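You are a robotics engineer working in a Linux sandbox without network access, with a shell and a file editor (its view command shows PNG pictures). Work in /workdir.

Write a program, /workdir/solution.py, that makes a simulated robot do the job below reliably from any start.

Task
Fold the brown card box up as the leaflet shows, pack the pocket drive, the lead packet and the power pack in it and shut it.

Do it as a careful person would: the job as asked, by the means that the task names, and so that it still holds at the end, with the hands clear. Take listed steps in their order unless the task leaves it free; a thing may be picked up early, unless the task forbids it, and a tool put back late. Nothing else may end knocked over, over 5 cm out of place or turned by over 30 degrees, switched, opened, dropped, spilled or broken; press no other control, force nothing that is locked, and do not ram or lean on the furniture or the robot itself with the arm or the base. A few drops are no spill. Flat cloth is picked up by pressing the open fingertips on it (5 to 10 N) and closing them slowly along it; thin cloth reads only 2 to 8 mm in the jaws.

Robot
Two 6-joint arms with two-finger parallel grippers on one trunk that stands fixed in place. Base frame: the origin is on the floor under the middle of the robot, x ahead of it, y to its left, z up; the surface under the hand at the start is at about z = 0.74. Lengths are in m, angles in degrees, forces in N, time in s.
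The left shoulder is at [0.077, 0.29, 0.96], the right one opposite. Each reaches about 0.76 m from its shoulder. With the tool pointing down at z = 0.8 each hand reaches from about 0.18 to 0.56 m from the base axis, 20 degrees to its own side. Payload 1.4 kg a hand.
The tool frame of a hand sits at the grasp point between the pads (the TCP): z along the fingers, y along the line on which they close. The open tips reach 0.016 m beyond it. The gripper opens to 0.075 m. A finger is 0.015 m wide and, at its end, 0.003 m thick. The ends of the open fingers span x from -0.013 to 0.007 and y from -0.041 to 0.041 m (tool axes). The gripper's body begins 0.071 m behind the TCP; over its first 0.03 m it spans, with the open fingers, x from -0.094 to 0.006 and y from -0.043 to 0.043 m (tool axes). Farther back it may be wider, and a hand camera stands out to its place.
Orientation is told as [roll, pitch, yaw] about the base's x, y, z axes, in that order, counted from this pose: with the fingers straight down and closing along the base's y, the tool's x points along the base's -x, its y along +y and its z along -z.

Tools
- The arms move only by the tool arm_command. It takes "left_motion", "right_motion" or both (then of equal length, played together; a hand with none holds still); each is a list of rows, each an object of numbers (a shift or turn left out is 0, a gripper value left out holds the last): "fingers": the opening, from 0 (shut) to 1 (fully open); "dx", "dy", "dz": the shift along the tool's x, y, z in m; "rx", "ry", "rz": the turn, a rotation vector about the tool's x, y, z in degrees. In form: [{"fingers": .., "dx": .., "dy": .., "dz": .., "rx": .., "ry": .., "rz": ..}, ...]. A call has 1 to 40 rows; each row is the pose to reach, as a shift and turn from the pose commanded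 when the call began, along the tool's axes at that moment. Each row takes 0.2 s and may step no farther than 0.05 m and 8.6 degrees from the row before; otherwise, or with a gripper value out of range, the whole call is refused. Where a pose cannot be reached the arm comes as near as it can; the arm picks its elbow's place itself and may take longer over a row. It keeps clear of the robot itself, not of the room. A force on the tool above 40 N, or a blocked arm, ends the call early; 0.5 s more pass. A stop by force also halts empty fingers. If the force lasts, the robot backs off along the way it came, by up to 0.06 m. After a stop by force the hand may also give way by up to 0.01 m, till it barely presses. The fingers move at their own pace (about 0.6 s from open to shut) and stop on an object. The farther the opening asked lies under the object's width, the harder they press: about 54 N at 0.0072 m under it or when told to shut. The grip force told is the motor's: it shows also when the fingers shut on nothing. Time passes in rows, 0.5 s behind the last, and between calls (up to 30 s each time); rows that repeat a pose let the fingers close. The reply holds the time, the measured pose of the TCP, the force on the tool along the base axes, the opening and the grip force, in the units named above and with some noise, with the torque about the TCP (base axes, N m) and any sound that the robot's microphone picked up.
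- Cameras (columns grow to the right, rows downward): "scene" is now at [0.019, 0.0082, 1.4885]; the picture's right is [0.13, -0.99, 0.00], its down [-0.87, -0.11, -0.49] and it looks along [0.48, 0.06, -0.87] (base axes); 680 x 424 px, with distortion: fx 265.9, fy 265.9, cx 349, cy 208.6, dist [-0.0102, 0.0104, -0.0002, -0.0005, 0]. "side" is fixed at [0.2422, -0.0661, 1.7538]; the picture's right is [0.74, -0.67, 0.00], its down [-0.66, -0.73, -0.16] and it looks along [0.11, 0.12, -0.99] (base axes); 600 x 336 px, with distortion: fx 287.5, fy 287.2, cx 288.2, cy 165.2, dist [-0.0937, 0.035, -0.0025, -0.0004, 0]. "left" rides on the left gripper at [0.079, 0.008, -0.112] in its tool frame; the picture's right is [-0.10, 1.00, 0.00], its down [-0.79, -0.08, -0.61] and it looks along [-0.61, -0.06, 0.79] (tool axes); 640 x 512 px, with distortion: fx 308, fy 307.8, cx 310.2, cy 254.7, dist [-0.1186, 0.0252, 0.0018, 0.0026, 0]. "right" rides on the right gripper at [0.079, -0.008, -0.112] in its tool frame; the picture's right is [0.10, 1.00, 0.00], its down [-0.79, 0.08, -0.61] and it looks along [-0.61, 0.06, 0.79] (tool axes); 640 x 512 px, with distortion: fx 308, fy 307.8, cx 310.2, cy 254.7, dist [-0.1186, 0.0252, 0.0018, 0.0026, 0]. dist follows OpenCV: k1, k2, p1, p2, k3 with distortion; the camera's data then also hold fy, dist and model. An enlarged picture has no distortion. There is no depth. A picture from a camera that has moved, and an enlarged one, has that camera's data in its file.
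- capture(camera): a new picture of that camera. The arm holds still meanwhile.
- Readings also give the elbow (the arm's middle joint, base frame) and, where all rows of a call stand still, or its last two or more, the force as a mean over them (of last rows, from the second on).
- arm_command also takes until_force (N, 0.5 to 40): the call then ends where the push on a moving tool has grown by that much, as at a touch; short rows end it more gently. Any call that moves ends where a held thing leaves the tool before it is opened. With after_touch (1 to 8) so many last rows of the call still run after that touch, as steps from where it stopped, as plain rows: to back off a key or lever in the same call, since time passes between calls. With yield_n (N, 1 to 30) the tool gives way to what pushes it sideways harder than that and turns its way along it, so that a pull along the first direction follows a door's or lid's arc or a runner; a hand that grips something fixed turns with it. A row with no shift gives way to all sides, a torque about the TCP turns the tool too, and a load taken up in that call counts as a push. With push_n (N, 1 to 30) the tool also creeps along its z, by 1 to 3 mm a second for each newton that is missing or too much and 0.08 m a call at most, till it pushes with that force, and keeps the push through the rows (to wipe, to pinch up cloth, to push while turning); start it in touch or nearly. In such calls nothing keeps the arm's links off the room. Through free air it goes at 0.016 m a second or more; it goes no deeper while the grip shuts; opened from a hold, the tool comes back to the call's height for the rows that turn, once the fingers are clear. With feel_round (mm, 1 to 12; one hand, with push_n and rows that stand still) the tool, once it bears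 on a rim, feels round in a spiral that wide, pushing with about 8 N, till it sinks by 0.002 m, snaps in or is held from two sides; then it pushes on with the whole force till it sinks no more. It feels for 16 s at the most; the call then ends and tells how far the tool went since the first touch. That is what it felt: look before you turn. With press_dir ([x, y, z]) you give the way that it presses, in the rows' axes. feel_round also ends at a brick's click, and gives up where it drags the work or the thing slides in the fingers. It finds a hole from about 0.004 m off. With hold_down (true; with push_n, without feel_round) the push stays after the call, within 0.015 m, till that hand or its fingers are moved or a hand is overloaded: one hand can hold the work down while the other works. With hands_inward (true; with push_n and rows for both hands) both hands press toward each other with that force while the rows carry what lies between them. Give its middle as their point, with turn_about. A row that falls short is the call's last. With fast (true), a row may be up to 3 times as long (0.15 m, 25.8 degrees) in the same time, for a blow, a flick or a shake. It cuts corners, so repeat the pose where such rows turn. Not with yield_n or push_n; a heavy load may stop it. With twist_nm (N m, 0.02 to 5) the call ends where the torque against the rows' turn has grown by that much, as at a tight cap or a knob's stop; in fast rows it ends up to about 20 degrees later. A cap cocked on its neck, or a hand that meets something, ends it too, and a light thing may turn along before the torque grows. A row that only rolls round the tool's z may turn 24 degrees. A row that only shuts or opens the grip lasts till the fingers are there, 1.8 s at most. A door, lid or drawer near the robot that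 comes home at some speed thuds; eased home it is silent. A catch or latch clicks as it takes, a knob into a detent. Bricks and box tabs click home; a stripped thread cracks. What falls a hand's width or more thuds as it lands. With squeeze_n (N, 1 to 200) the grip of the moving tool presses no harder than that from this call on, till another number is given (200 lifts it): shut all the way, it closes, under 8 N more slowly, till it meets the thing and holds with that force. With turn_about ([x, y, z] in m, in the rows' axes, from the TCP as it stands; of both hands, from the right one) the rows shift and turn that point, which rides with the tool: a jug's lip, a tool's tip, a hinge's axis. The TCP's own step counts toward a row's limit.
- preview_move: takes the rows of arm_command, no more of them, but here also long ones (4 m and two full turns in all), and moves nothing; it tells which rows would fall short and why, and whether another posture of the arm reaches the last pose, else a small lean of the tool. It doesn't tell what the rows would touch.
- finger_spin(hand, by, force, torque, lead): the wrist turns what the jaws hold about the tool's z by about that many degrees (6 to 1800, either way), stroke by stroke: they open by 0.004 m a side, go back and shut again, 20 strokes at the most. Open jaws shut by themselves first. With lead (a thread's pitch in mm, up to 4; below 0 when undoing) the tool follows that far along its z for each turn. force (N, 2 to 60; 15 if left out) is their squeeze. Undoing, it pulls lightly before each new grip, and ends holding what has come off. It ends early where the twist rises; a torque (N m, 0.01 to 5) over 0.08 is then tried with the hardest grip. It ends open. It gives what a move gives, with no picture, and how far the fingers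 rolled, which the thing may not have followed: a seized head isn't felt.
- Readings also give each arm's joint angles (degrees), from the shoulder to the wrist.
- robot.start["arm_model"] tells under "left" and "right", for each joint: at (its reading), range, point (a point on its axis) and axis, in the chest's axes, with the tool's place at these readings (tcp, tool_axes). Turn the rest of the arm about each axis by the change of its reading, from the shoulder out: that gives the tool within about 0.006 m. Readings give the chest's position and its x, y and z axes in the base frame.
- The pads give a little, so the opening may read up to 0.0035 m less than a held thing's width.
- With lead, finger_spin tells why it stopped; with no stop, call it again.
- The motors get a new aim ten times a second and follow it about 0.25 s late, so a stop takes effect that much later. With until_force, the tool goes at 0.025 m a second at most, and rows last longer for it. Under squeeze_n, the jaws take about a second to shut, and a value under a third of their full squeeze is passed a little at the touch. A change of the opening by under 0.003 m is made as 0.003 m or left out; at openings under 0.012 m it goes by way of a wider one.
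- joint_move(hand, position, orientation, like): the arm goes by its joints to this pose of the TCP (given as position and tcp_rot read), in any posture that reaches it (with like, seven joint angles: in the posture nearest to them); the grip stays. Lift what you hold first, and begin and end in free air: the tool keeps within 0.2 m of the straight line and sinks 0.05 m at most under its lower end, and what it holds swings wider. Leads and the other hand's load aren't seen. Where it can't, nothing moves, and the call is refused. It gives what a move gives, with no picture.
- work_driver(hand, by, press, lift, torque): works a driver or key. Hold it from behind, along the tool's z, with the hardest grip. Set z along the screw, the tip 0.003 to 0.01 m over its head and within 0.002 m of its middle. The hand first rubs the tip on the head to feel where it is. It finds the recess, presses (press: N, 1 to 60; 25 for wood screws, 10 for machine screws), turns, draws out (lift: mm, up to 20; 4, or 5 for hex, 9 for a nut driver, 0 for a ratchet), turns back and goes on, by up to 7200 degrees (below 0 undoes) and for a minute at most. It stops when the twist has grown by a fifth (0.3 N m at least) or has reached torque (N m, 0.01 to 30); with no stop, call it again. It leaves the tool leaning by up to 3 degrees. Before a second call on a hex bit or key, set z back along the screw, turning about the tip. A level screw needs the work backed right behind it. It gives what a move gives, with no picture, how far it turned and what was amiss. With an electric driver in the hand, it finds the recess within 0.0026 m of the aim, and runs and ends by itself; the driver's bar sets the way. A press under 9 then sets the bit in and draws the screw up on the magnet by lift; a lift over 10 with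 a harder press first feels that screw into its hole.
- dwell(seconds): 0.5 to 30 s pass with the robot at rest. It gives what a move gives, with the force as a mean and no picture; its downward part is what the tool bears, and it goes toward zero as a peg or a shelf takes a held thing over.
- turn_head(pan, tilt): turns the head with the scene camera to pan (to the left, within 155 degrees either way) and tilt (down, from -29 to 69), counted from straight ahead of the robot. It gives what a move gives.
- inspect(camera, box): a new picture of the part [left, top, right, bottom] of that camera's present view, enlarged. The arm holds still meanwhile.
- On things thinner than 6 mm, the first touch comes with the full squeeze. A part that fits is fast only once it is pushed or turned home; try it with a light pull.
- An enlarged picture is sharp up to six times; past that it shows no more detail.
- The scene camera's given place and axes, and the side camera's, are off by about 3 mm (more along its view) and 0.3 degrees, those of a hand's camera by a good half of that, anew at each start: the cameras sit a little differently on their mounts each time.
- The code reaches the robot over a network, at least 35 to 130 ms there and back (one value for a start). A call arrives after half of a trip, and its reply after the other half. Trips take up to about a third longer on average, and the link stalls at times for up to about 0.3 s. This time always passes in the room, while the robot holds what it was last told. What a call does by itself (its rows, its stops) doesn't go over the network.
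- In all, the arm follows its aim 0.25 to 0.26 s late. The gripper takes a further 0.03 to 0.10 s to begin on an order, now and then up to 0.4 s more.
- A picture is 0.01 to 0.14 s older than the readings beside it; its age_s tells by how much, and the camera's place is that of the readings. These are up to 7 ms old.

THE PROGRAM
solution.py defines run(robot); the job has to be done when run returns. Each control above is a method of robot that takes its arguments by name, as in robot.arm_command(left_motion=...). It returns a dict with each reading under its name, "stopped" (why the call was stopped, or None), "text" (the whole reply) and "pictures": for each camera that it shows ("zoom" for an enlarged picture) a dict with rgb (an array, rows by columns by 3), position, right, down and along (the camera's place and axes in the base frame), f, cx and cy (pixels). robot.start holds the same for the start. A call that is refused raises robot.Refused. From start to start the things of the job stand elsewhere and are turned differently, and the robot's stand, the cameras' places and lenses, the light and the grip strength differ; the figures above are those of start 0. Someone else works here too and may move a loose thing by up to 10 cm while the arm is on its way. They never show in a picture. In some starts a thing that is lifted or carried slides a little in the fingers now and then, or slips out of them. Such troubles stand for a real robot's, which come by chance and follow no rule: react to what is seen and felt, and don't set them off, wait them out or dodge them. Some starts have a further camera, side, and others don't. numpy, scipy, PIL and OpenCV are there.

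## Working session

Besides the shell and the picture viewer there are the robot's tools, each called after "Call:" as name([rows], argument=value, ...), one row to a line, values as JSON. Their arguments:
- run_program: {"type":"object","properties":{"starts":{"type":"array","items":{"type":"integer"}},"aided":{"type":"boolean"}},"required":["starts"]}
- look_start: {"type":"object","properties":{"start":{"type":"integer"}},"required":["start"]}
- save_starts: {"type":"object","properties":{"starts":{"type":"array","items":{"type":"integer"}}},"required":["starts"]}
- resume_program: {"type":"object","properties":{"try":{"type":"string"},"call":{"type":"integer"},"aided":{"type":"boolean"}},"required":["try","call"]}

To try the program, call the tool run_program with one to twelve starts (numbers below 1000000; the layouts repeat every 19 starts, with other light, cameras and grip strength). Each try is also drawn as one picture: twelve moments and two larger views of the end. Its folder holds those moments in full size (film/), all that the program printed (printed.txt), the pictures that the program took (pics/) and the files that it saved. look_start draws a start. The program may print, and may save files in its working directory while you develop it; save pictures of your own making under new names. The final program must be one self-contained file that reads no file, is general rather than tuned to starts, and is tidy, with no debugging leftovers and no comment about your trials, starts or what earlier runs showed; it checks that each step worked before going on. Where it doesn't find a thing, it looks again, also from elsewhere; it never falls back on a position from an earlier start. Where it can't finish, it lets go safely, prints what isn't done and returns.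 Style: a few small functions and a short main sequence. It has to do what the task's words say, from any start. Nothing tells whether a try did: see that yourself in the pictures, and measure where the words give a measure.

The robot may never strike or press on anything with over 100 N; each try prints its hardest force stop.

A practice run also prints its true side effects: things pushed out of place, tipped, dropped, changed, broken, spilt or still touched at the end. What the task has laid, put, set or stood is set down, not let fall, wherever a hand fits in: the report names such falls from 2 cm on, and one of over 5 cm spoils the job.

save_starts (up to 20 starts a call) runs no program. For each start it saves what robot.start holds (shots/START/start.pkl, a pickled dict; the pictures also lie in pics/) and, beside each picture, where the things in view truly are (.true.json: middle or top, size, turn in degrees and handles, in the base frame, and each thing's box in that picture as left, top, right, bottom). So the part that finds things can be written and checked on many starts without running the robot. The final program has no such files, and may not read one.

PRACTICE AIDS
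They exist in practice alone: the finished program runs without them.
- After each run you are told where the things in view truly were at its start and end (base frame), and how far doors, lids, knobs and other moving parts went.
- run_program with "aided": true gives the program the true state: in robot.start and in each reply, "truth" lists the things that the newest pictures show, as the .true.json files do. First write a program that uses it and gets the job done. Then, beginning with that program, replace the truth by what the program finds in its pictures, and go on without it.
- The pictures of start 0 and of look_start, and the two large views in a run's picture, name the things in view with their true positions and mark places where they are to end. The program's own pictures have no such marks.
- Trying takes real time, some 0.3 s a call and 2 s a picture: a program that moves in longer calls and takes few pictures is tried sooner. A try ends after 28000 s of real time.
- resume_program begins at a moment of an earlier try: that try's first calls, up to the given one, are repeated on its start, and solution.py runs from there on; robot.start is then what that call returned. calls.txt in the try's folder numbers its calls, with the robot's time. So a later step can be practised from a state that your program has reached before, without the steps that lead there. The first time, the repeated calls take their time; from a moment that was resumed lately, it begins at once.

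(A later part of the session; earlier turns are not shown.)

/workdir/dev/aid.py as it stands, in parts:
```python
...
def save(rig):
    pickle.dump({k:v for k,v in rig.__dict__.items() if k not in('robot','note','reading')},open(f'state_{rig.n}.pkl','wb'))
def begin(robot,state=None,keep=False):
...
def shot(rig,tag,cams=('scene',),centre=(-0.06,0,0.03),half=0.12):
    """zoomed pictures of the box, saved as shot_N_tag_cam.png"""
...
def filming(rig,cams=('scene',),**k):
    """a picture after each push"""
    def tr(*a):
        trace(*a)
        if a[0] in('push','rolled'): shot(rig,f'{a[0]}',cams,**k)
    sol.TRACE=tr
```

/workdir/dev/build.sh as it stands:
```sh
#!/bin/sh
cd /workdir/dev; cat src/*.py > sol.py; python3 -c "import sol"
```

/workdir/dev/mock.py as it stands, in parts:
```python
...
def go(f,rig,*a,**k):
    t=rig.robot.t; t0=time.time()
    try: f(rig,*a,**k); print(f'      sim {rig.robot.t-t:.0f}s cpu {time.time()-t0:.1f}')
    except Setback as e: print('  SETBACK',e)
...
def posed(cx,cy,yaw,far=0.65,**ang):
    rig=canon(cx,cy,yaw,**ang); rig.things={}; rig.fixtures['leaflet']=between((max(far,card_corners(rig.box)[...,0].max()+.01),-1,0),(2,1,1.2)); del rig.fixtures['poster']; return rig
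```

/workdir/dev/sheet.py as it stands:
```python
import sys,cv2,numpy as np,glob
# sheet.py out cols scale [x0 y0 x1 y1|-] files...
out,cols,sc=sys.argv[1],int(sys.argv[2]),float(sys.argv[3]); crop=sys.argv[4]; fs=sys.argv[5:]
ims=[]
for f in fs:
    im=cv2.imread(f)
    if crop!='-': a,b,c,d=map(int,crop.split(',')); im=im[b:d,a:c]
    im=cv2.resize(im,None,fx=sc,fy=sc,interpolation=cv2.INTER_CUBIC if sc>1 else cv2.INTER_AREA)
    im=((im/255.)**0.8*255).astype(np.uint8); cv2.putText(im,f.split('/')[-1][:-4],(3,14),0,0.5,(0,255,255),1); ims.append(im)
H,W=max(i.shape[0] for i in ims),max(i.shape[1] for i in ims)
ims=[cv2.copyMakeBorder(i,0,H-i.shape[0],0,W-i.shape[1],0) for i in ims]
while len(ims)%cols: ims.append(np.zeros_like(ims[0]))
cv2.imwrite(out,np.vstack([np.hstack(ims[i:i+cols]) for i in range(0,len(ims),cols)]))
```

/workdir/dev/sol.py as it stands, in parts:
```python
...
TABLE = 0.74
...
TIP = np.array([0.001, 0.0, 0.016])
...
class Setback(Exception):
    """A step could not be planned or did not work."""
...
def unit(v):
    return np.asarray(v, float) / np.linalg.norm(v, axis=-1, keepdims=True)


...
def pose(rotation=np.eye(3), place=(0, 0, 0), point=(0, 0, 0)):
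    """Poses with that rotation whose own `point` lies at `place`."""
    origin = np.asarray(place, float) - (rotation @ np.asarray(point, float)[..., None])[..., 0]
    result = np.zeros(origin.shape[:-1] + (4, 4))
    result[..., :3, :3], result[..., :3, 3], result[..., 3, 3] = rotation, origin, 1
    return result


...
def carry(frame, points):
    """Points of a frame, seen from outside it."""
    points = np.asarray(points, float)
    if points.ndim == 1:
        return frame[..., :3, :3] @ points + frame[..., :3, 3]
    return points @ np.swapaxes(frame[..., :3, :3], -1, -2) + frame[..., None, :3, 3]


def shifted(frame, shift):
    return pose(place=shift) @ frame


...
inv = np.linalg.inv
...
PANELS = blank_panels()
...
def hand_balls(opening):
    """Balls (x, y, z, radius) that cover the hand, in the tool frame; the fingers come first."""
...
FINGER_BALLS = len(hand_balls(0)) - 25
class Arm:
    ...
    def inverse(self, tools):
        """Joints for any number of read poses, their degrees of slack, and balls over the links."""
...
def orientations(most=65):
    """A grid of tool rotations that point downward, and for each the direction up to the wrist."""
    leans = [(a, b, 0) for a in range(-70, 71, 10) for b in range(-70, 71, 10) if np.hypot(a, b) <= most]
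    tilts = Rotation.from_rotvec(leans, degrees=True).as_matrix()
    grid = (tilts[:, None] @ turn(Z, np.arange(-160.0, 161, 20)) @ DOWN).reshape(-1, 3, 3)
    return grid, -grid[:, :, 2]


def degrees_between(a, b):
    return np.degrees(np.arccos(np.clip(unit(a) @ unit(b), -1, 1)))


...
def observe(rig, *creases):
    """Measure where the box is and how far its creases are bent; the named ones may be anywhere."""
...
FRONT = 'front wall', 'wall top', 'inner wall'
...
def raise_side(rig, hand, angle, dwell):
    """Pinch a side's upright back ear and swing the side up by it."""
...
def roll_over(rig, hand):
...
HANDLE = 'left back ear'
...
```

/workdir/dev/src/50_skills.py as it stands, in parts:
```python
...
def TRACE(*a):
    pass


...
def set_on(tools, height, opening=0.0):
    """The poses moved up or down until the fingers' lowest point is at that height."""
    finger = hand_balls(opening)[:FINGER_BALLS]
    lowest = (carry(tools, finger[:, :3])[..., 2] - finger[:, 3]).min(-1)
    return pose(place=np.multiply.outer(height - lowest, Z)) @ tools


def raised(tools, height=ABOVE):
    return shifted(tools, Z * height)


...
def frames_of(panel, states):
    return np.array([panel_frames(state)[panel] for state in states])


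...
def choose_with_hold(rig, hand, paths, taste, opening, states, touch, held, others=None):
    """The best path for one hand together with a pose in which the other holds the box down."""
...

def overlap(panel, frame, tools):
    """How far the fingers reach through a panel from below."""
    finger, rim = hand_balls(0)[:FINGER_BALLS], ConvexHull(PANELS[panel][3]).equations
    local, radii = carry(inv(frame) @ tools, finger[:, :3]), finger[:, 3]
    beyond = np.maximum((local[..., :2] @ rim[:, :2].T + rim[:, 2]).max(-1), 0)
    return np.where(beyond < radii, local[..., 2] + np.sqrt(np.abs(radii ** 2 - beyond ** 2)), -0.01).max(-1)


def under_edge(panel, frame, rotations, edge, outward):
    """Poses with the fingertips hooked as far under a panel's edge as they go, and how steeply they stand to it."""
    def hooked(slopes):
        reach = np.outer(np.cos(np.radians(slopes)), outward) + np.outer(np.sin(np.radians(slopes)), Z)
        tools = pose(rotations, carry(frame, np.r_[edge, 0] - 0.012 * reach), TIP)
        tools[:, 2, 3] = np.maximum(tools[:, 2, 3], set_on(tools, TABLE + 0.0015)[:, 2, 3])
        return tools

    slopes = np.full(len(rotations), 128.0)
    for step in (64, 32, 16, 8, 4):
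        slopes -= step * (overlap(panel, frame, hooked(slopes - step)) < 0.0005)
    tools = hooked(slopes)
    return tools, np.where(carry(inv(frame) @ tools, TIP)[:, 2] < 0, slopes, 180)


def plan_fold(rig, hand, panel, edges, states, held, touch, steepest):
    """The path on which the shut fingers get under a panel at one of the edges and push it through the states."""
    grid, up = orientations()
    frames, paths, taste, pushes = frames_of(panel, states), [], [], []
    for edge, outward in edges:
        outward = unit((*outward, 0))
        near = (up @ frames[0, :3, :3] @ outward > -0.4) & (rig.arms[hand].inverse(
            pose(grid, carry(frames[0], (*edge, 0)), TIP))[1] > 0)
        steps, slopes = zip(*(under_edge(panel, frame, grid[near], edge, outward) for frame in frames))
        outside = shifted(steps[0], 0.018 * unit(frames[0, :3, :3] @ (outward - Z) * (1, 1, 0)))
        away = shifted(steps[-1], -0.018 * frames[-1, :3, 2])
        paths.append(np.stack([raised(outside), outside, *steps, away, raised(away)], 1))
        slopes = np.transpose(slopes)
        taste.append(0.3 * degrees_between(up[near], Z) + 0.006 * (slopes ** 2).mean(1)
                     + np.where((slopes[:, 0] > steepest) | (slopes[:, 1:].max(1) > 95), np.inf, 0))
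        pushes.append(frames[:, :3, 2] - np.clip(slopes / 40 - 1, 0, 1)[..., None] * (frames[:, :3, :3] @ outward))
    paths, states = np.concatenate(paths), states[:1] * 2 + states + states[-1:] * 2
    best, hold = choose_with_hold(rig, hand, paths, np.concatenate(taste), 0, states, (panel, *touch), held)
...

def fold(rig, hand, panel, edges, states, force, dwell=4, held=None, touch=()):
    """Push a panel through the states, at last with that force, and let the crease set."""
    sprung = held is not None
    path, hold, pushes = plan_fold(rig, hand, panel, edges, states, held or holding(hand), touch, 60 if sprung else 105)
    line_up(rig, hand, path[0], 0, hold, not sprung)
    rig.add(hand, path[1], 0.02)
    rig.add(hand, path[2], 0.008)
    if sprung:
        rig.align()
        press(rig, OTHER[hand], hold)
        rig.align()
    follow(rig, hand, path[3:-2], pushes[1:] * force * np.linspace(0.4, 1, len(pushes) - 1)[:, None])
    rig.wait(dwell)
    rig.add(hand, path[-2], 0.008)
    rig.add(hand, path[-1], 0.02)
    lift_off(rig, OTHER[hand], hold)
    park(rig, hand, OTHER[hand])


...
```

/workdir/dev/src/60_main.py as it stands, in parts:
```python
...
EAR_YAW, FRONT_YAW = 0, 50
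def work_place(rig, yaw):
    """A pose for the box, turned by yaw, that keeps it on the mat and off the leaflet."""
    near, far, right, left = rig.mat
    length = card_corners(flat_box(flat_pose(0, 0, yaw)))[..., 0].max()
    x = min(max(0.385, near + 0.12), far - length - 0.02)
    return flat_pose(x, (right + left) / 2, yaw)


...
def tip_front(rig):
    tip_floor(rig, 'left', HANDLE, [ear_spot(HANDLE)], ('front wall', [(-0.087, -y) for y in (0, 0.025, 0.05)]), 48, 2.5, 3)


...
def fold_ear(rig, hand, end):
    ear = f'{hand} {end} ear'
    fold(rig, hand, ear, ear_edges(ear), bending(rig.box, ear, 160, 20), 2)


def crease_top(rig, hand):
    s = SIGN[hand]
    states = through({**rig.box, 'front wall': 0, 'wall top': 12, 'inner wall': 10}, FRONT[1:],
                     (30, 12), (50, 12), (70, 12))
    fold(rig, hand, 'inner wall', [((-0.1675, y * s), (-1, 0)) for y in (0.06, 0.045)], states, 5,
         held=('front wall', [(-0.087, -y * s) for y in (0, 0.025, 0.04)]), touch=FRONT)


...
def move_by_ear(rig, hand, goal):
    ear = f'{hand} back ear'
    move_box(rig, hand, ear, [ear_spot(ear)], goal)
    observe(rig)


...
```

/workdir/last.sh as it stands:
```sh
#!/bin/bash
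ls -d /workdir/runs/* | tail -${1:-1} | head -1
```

View /tmp/s.png

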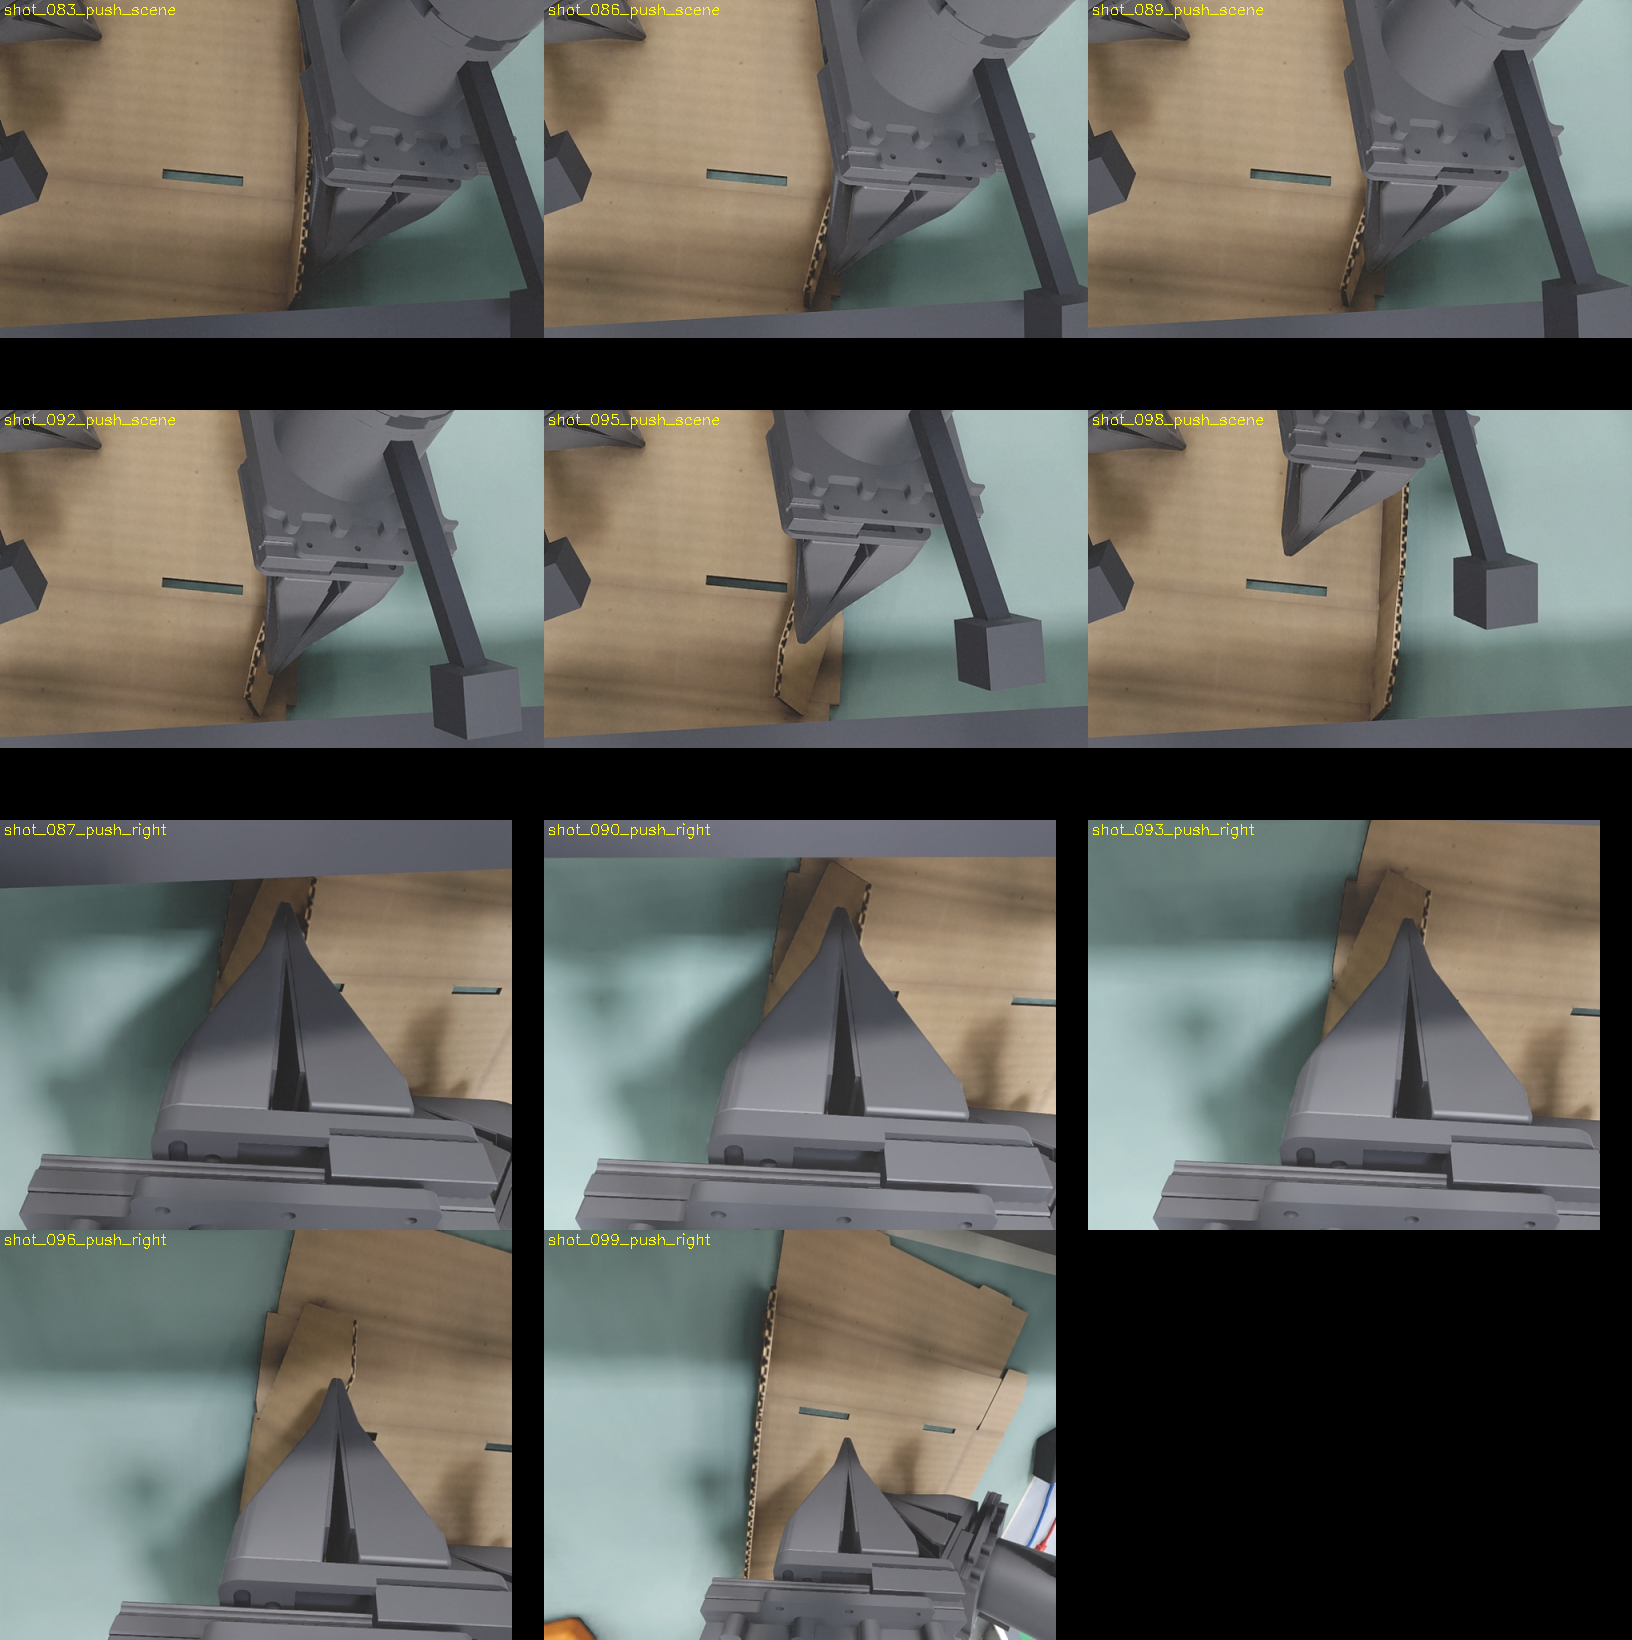

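```bash
cd /workdir; python3 - <<'E'
p='/workdir/dev/src/50_skills.py'; s=open(p).read()
old=s[s.index("def overlap"):s.index("def fold(rig")]
new='''def overlap(panel, frame, tools):
    """How far each ball of the shut fingers reaches through a panel from below, and how far from its crease."""
    _, point, axis, outline = PANELS[panel]
    finger, rim = hand_balls(0)[:FINGER_BALLS], ConvexHull(outline).equations
    local, radii = carry(inv(frame) @ tools, finger[:, :3]), finger[:, 3]
    beyond = np.maximum((local[..., :2] @ rim[:, :2].T + rim[:, 2]).max(-1), 0)
    depths = np.where(beyond < radii, local[..., 2] + np.sqrt(np.abs(radii ** 2 - beyond ** 2)), -0.01)
    return depths, np.abs((local - point) @ np.cross(axis, Z))


def under_edge(panel, frame, rotations, edge, outward):
    """Poses with the fingertips hooked under a panel's edge, how steeply they stand to it, and their lever."""
    def hooked(slopes):
        reach = np.outer(np.cos(np.radians(slopes)), outward) + np.outer(np.sin(np.radians(slopes)), Z)
        tools = pose(rotations, carry(frame, np.r_[edge, 0] - 0.011 * reach), TIP)
        tools[:, 2, 3] = np.maximum(tools[:, 2, 3], set_on(tools, TABLE + 0.0015)[:, 2, 3])
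        return tools

    slopes = np.full(len(rotations), 128.0)
    for step in (64, 32, 16, 8, 4):
        slopes -= step * (overlap(panel, frame, hooked(slopes - step))[0].max(-1) < 0.0005)
    tools = hooked(slopes)
    depths, levers = overlap(panel, frame, tools)
    lever = np.where(depths > depths.max(-1, keepdims=True) - 0.002, levers, 1).min(-1)
    return tools, np.where(carry(inv(frame) @ tools, TIP)[:, 2] < 0, slopes, 180), lever


def plan_fold(rig, hand, panel, edges, states, held, touch, steepest):
    """The path on which the shut fingers get under a panel at one of the edges and push it through the states."""
    grid, up = orientations()
    frames, paths, taste, pushes = frames_of(panel, states), [], [], []
    for edge, outward in edges:
        outward = unit((*outward, 0))
        near = (up @ frames[0, :3, :3] @ outward > -0.4) & (rig.arms[hand].inverse(
            pose(grid, carry(frames[0], (*edge, 0)), TIP))[1] > 0)
        steps, slopes, levers = zip(*(under_edge(panel, frame, grid[near], edge, outward) for frame in frames))
        outside = shifted(steps[0], 0.018 * unit(frames[0, :3, :3] @ (outward - Z) * (1, 1, 0)))
        away = shifted(steps[-1], -0.018 * frames[-1, :3, 2])
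        paths.append(np.stack([raised(outside), outside, *steps, away, raised(away)], 1))
        slopes = np.transpose(slopes)
        taste.append(0.3 * degrees_between(up[near], Z) + 0.006 * (slopes ** 2).mean(1)
                     + 2 / np.maximum(np.min(levers, 0), 0.01)
                     + np.where((slopes[:, 0] > steepest) | (slopes[:, 1:].max(1) > 95), np.inf, 0))
        pushes.append(frames[:, :3, 2] - np.clip(slopes / 40 - 1, 0, 1)[..., None] * (frames[:, :3, :3] @ outward))
    paths, states = np.concatenate(paths), states[:1] * 2 + states + states[-1:] * 2
    best, hold = choose_with_hold(rig, hand, paths, np.concatenate(taste) - 45, 0, states, (panel, *touch), held)
    TRACE('levers', np.array([under_edge(panel, frame, paths[best, 2:3, :3, :3], edge, outward)[2] for frame in frames]).ravel() * 0, [
        (lambda d, l: round(1e3 * np.where(d > d.max() - 0.002, l, 1).min()))(*overlap(panel, frame, tool)) for frame, tool in zip(frames, paths[best, 2:])])
    return paths[best], hold, np.concatenate(pushes)[best]


'''
s=s.replace(old,new)
s=s.replace("""    TRACE('levers', np.array([under_edge(panel, frame, paths[best, 2:3, :3, :3], edge, outward)[2] for frame in frames]).ravel() * 0, [
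""","""    TRACE('levers', [
""")
open(p,'w').write(s)
E
sh dev/build.sh
cat > /tmp/t4.py <<'E'
import sys; sys.path.insert(0,'/workdir/dev')
from mock import *
for cx in (0.325,0.385):
  for yaw in (-10,5,25,50):
    A={HANDLE:90,'right side':76}; print(cx,yaw)
    P=lambda: posed(cx,0,yaw,far=0.64 if cx<0.38 else 0.7,**A)
    go(fold_ear,P(),'right','back'); A['right back ear']=90
    go(fold_ear,P(),'right','front')
E
python3 /tmp/t4.py | grep -v sim
```

```text
0.325 -10
  plan r rbe 27 up 0,0 cam -98,-17 tip 115,-112,18 | up -23,31 cam -65,-75 tip 0,0,3
levers [42, 45, 44, 44, 43, 40, 40, 41, 42, 39]
  plan r rfe 80 up 56,-52 cam -18,-83 tip -115,-114,28 | up 11,36 cam -98,18 tip 0,25,3
levers [36, 40, 36, 36, 35, 41, 43, 45, 47, 46]
0.325 5
  plan r rbe 28 up 0,0 cam -97,-26 tip 110,-112,27 | up -14,35 cam -59,-78 tip 0,0,4
levers [36, 37, 38, 38, 39, 37, 38, 38, 39, 37]
  plan r rfe 39 up 0,0 cam -71,71 tip -115,-112,27 | up 3,34 cam -100,9 tip 0,0,3
levers [44, 42, 34, 36, 39, 39, 40, 43, 44, 44]
0.325 25
  plan r rbe 33 up -14,-31 cam -95,-22 tip 109,-109,26 | up -16,7 cam 96,26 tip 0,0,3
levers [33, 34, 35, 36, 38, 35, 36, 38, 39, 40]
  plan r rfe 34 up 0,0 cam -42,91 tip -115,-112,27 | up 14,31 cam -91,42 tip 0,0,3
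levers [43, 45, 46, 39, 36, 38, 41, 40, 42, 43]
0.325 50
  plan r rbe 54 up -9,37 cam 36,88 tip 111,-115,29 | up -41,49 cam 67,73 tip 0,0,4
levers [39, 41, 43, 37, 35, 37, 38, 37, 37, 38]
  plan r rfe 29 up -59,-6 cam -80,19 tip -118,-110,19 | up 26,22 cam -96,20 tip 0,0,4
levers [47, 44, 45, 47, 45, 45, 45, 46, 46, 44]
0.385 -10
  plan r rbe 23 up 3,-17 cam -98,-17 tip 113,-110,19 | up -3,17 cam -64,-76 tip 0,0,3
levers [40, 41, 41, 41, 39, 39, 39, 40, 41, 41]
  plan r rfe 37 up 0,0 cam -64,77 tip -115,-112,27 | up 11,36 cam -98,18 tip 0,0,3
levers [44, 45, 43, 35, 38, 41, 40, 43, 43, 44]
0.385 5
  plan r rbe 37 up -19,-16 cam -80,-55 tip 117,-113,18 | up -14,35 cam -59,-78 tip 0,0,4
levers [52, 39, 40, 43, 45, 45, 41, 41, 42, 42]
  plan r rfe 27 up -3,-34 cam 43,-85 tip -115,-112,27 | up 19,16 cam -90,43 tip 0,0,3
levers [45, 46, 43, 40, 40, 41, 42, 40, 40, 41]
0.385 25
  plan r rbe 51 up -30,-24 cam -52,-77 tip 110,-113,27 | up -45,21 cam 87,30 tip 0,0,5
levers [39, 40, 32, 34, 36, 38, 40, 38, 38, 39]
  plan r rfe 31 up -30,-24 cam 12,-97 tip -115,-114,28 | up 30,24 cam -88,44 tip 0,0,4
levers [45, 45, 46, 44, 40, 40, 41, 41, 40, 38]
0.385 50
  plan r rbe 75 up -47,4 cam -31,-94 tip 113,-117,32 | up -19,49 cam 96,-10 tip 0,50,4
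levers [41, 40, 39, 37, 38, 40, 42, 40, 38, 38]
  plan r rfe 28 up -59,-6 cam -80,19 tip -118,-110,19 | up 26,22 cam -96,20 tip 0,0,4
levers [47, 44, 45, 47, 45, 45, 45, 46, 46, 44]
```

```bash
cd /workdir; sed -i 's/^EAR_YAW, FRONT_YAW = .*/EAR_YAW, FRONT_YAW = 4, 50/' dev/src/60_main.py; sh dev/build.sh; cat > solution.py <<'E'
import sys; sys.path.insert(0,'/workdir/dev')
from aid import *
import aid
def need(rig,name,angle):
    if rig.box[name]<angle: raise Setback(name)
def run(robot):
    rig=begin(robot,'/workdir/runs/028_start2/state_89.pkl',keep=True)
    try:
        move_by_ear(rig,'left',work_place(rig,EAR_YAW))
        for end in ('front',): fold_ear(rig,'right',end); observe(rig,f'right {end} ear'); need(rig,f'right {end} ear',70)
        raise_side(rig,'left',92,4); observe(rig,'left side')
        fold_ear(rig,'left','front'); observe(rig,'left front ear')
        move_by_ear(rig,'left',work_place(rig,FRONT_YAW))
        tip_front(rig); observe(rig,'front wall')
        crease_top(rig,'right'); observe(rig,'wall top')
        aid.VERBOSE=True; filming(rig,('scene',),centre=(0,0,0.03),half=0.13)
        roll_over(rig,'right'); shot(rig,'end',('scene','left','right')); observe(rig,*FRONT,'left side','right side')
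    except Setback as e: print('SETBACK',e); save(rig)
E
```

```text
(no output)
```

Call:
resume_program(try="028_start2", call=89, aided=true)

```text
start 2: the program ran to its end; ended at 388 s after 71 calls; force stops 1, the hardest at 46 N; side effects: kit box front is still touched; kit box inner is still touched; kit box left back ear is still touched; picture: runs/029_start2/film.png
truly, at the start (base frame, m): brown card box middle [0.31, -0.031, 0.741], turned -88.0 degrees; pocket drive middle [0.456, -0.272, 0.748], turned -26.0 degrees; brown card box inside top [0.312, -0.031, 0.743], turned -88.0 degrees; lead packet middle [0.261, -0.271, 0.751], turned -156.0 degrees; power pack middle [0.306, 0.197, 0.753], turned 28.0 degrees; brown card box left side middle [0.307, 0.087, 0.741], turned to 0.0 degrees (shut 90.0, open 0.0); brown card box left front ear middle [0.209, 0.084, 0.741], turned to -0.0 degrees (shut 90.0, open 0.0); brown card box front wall middle [0.214, -0.034, 0.741], turned to -0.0 degrees (shut 90.0, open 0.0); brown card box wall top middle [0.19, -0.034, 0.741], turned to -0.0 degrees (shut 90.0, open 0.0); brown card box inner wall middle [0.165, -0.035, 0.741], turned to 0.0 degrees (shut 90.0, open 0.0); brown card box right side middle [0.314, -0.149, 0.741], turned to 0.0 degrees (shut 90.0, open 0.0); brown card box left back ear middle [0.402, 0.09, 0.741], turned to 0.0 degrees (shut 90.0, open 0.0); brown card box right back ear middle [0.409, -0.146, 0.741], turned to 0.0 degrees (shut 90.0, open 0.0); brown card box back wall middle [0.406, -0.028, 0.741], turned to -0.0 degrees (shut 90.0, open 0.0); brown card box right front ear middle [0.216, -0.152, 0.741], turned to -0.0 degrees (shut 90.0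, open 0.0); brown card box right lid wing middle [0.502, -0.134, 0.741], turned to 0.0 degrees (shut 90.0, open 0.0)
truly, at the end (base frame, m): brown card box middle [0.378, -0.043, 0.741], turned -35.0 degrees; pocket drive middle [0.448, -0.294, 0.748], turned 0.0 degrees; brown card box inside top [0.379, -0.042, 0.743], turned -35.0 degrees; lead packet middle [0.294, -0.296, 0.751], turned 180.0 degrees; power pack middle [0.306, 0.197, 0.753], turned 28.0 degrees; brown card box left back ear middle [0.36, 0.056, 0.762], turned to 91.6 degrees (shut 90.0, open 0.0); brown card box wall top middle [0.338, -0.1, 0.785], turned to 86.1 degrees (shut 90.0, open 0.0); brown card box inner wall middle [0.352, -0.08, 0.783], turned to 8.8 degrees (shut 90.0, open 0.0); brown card box front wall middle [0.336, -0.103, 0.763], turned to 90.7 degrees (shut 90.0, open 0.0); brown card box left front ear middle [0.284, -0.057, 0.762], turned to 99.3 degrees (shut 90.0, open 0.0); brown card box back wall middle [0.434, 0.035, 0.742], turned to 1.4 degrees (shut 90.0, open 0.0); brown card box left side middle [0.3, 0.012, 0.763], turned to 91.8 degrees (shut 90.0, open 0.0); brown card box right front ear middle [0.407, -0.13, 0.762], turned to 125.7 degrees (shut 90.0, open 0.0); brown card box right side middle [0.456, -0.098, 0.763], turned to 91.8 degrees (shut 90.0, open 0.0); brown card box left lid wing middle [0.399, 0.174, 0.743], turned to 0.0 degrees (shut 90.0, open 0.0); brown card box lid middle [0.486, 0.109, 0.743], turned to -1.2 degrees (shut 90.0, open 0.0)
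truly, parts that move: brown card box left side turns from 90 (shut) to 0 (open) degrees: 0 at the start, -0.2 to 91.8 on the way, 91.8 at the end; brown card box left front ear turns from 90 (shut) to 0 (open) degrees: -0 at the start, -0 to 161.1 on the way, 99.3 at the end; brown card box front wall turns from 90 (shut) to 0 (open) degrees: -0 at the start, -0 to 90.8 on the way, 90.7 at the end; brown card box wall top turns from 90 (shut) to 0 (open) degrees: -0 at the start, -0 to 86.1 on the way, 86.1 at the end; brown card box inner wall turns from 90 (shut) to 0 (open) degrees: 0 at the start, 0 to 14.1 on the way, 8.8 at the end; brown card box right side turns from 90 (shut) to 0 (open) degrees: 0 at the start, 0 to 138.3 on the way, 91.8 at the end; brown card box left back ear turns from 90 (shut) to 0 (open) degrees: 0 at the start, 0 to 91.6 on the way, 91.6 at the end; brown card box right back ear turns from 90 (shut) to 0 (open) degrees: 0 at the start, -8.2 to 160.8 on the way, 91.7 at the end
  plan l lbe 2 up 7,1 cam 0,100 tip 72,124,23 | False
94 SEEN 0.94 lbe=84 rbe=92 rs=70 at [322.7 -50.6] 3.8
  plan r rfe 41 up 0,0 cam -72,69 tip -115,-117,25 | up 2,34 cam -100,7 tip 0,0,3
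levers [44, 43, 35, 37, 40, 44, 41, 43, 44, 44]
103 SEEN 0.92 lbe=84 rbe=91 rfe=98 rs=70 at [323.9 -50.8] 3.9
  plan l lbe 40 up 0,44 cam 0,90 tip 71,112,28 | up -51,-13 cam 41,-91 tip 0,0,4
113 SEEN 0.90 lbe=86 ls=49 rbe=92 rfe=97 rs=70 at [323.8 -57.3] 0.8
  plan l lfe 47 up 17,0 cam -76,-63 tip -117,127,18 | up -18,-17 cam -98,3 tip 0,-25,3
levers [45, 43, 37, 40, 44, 44, 46, 44, 45, 45]
122 SEEN 0.88 lbe=87 lfe=95 ls=43 rbe=91 rfe=97 rs=70 at [324.6 -57.4] 0.7
  plan l lbe 2 up 5,-6 cam -4,100 tip 72,95,32 | False
127 SEEN 0.89 lbe=86 lfe=94 ls=40 rbe=91 rfe=95 rs=69 rw=3 wt=3 at [364.7 -50.8] 50.4
  plan l lbe 51 up -12,34 cam 0,94 tip 65,93,57 | up -59,-28 cam -80,27 tip -87,0,5
136 SEEN 0.86 fw=23 lbe=87 lfe=93 ls=40 rbe=92 rfe=94 rs=69 rw=3 at [369.2 -48.8] 51.6
  plan r iw 88 up -49,-18 cam -2,98 tip -163,-45,7 | up 14,11 cam -85,53 tip -87,0,3
levers [43, 42, 36, 36]
144 SEEN 0.85 fw=15 iw=8 lbe=87 lfe=92 ls=40 rbe=91 rfe=93 rs=68 rw=4 wt=24 at [370.5 -45.7] 52.7 TRUE iw=1 wt=35
  plan r fw 0 up -25,0 cam 0,100 tip -109,0,65 | False
  plan l lbe 22 up 0,43 cam 0,90 tip 71,84,32 | False
   push held
147 push: TRUE fw=14 lbe=90 lfe=92 ls=90 rbe=92 rfe=95 rs=71 wt=35 box [ 3.3 -3.1] 0
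   push 0 [-3.7 -2.  -2.6] [1.8 2.4 0.5]
149 push: TRUE fw=43 iw=6 lbe=90 lfe=92 ls=91 rbe=92 rfe=95 wt=57 box [ 4.7 -3.3] 0
   push 1 [-1.4  2.  -0.4] [ 1.6  3.  -3.3]
151 push: TRUE fw=55 iw=8 lbe=91 lfe=92 ls=91 rbe=92 rfe=95 wt=63 box [ 5.3 -4.1] 1
   push 2 [-3.1 -0.2 -0.4] [ 1.1  3.6 -5.7]
153 push: TRUE fw=70 iw=9 lbe=92 lfe=92 ls=92 rfe=95 rs=71 wt=70 box [ 6.7 -4.3] 2
   push 3 [-3.1  0.1 -0. ] [-0.1  2.8 -7.7]
155 push: TRUE fw=85 iw=9 lbe=92 lfe=92 ls=92 rfe=118 rs=77 wt=74 box [ 6.7 -4.3] 2
   push 4 [-1.9  0.5 -1.3] [-1.3  1.9 -9.3]
157 push: TRUE fw=90 iw=9 lbe=92 lfe=92 ls=92 rfe=128 rs=83 wt=76 box [ 6.7 -4.3] 2
   push 5 [ 0.9  1.1 -3.3] [ -2.    1.9 -11.4]
159 push: TRUE fw=91 iw=10 lbe=92 lfe=95 ls=92 rfe=132 rs=92 wt=84 box [ 6.7 -4.3] 2
SETBACK a hand was stopped: stopped in row 2 (right hand): the force on the tool passed its limit at 46 N (the readings are from after the stop); the commanded pose is now the measured one
```

```bash
cd /workdir; d=$(./last.sh); head -18 $d/printed.txt; python3 dev/sheet.py /tmp/s.png 4 0.55 - $d/shot_*scene.png
```

```text
  plan l lbe 2 up 7,1 cam 0,100 tip 72,124,23 | False
94 SEEN 0.94 lbe=84 rbe=92 rs=70 at [322.7 -50.6] 3.8
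  plan r rfe 41 up 0,0 cam -72,69 tip -115,-117,25 | up 2,34 cam -100,7 tip 0,0,3
levers [44, 43, 35, 37, 40, 44, 41, 43, 44, 44]
103 SEEN 0.92 lbe=84 rbe=91 rfe=98 rs=70 at [323.9 -50.8] 3.9
  plan l lbe 40 up 0,44 cam 0,90 tip 71,112,28 | up -51,-13 cam 41,-91 tip 0,0,4
113 SEEN 0.90 lbe=86 ls=49 rbe=92 rfe=97 rs=70 at [323.8 -57.3] 0.8
  plan l lfe 47 up 17,0 cam -76,-63 tip -117,127,18 | up -18,-17 cam -98,3 tip 0,-25,3
levers [45, 43, 37, 40, 44, 44, 46, 44, 45, 45]
122 SEEN 0.88 lbe=87 lfe=95 ls=43 rbe=91 rfe=97 rs=70 at [324.6 -57.4] 0.7
  plan l lbe 2 up 5,-6 cam -4,100 tip 72,95,32 | False
127 SEEN 0.89 lbe=86 lfe=94 ls=40 rbe=91 rfe=95 rs=69 rw=3 wt=3 at [364.7 -50.8] 50.4
  plan l lbe 51 up -12,34 cam 0,94 tip 65,93,57 | up -59,-28 cam -80,27 tip -87,0,5
136 SEEN 0.86 fw=23 lbe=87 lfe=93 ls=40 rbe=92 rfe=94 rs=69 rw=3 at [369.2 -48.8] 51.6
  plan r iw 88 up -49,-18 cam -2,98 tip -163,-45,7 | up 14,11 cam -85,53 tip -87,0,3
levers [43, 42, 36, 36]
144 SEEN 0.85 fw=15 iw=8 lbe=87 lfe=92 ls=40 rbe=91 rfe=93 rs=68 rw=4 wt=24 at [370.5 -45.7] 52.7 TRUE iw=1 wt=35
  plan r fw 0 up -25,0 cam 0,100 tip -109,0,65 | False
```

```bash
cd /workdir; wc -l dev/src/*.py dev/*.py; cat solution.py
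```

```text
   167 dev/src/10_geometry.py
   133 dev/src/20_arm.py
   197 dev/src/30_rig.py
   337 dev/src/40_vision.py
   435 dev/src/50_skills.py
   142 dev/src/60_main.py
    90 dev/aid.py
    45 dev/arm.py
    30 dev/base.py
    40 dev/ctl.py
    85 dev/ctl2.py
    26 dev/kin.py
    74 dev/mock.py
    89 dev/model.py
    13 dev/sheet.py
    10 dev/showviews.py
    34 dev/skills.py
  1411 dev/sol.py
  3358 total
import sys; sys.path.insert(0,'/workdir/dev')
from aid import *
import aid
def need(rig,name,angle):
    if rig.box[name]<angle: raise Setback(name)
def run(robot):
    rig=begin(robot,'/workdir/runs/028_start2/state_89.pkl',keep=True)
    try:
        move_by_ear(rig,'left',work_place(rig,EAR_YAW))
        for end in ('front',): fold_ear(rig,'right',end); observe(rig,f'right {end} ear'); need(rig,f'right {end} ear',70)
        raise_side(rig,'left',92,4); observe(rig,'left side')
        fold_ear(rig,'left','front'); observe(rig,'left front ear')
        move_by_ear(rig,'left',work_place(rig,FRONT_YAW))
        tip_front(rig); observe(rig,'front wall')
        crease_top(rig,'right'); observe(rig,'wall top')
        aid.VERBOSE=True; filming(rig,('scene',),centre=(0,0,0.03),half=0.13)
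        roll_over(rig,'right'); shot(rig,'end',('scene','left','right')); observe(rig,*FRONT,'left side','right side')
    except Setback as e: print('SETBACK',e); save(rig)
```

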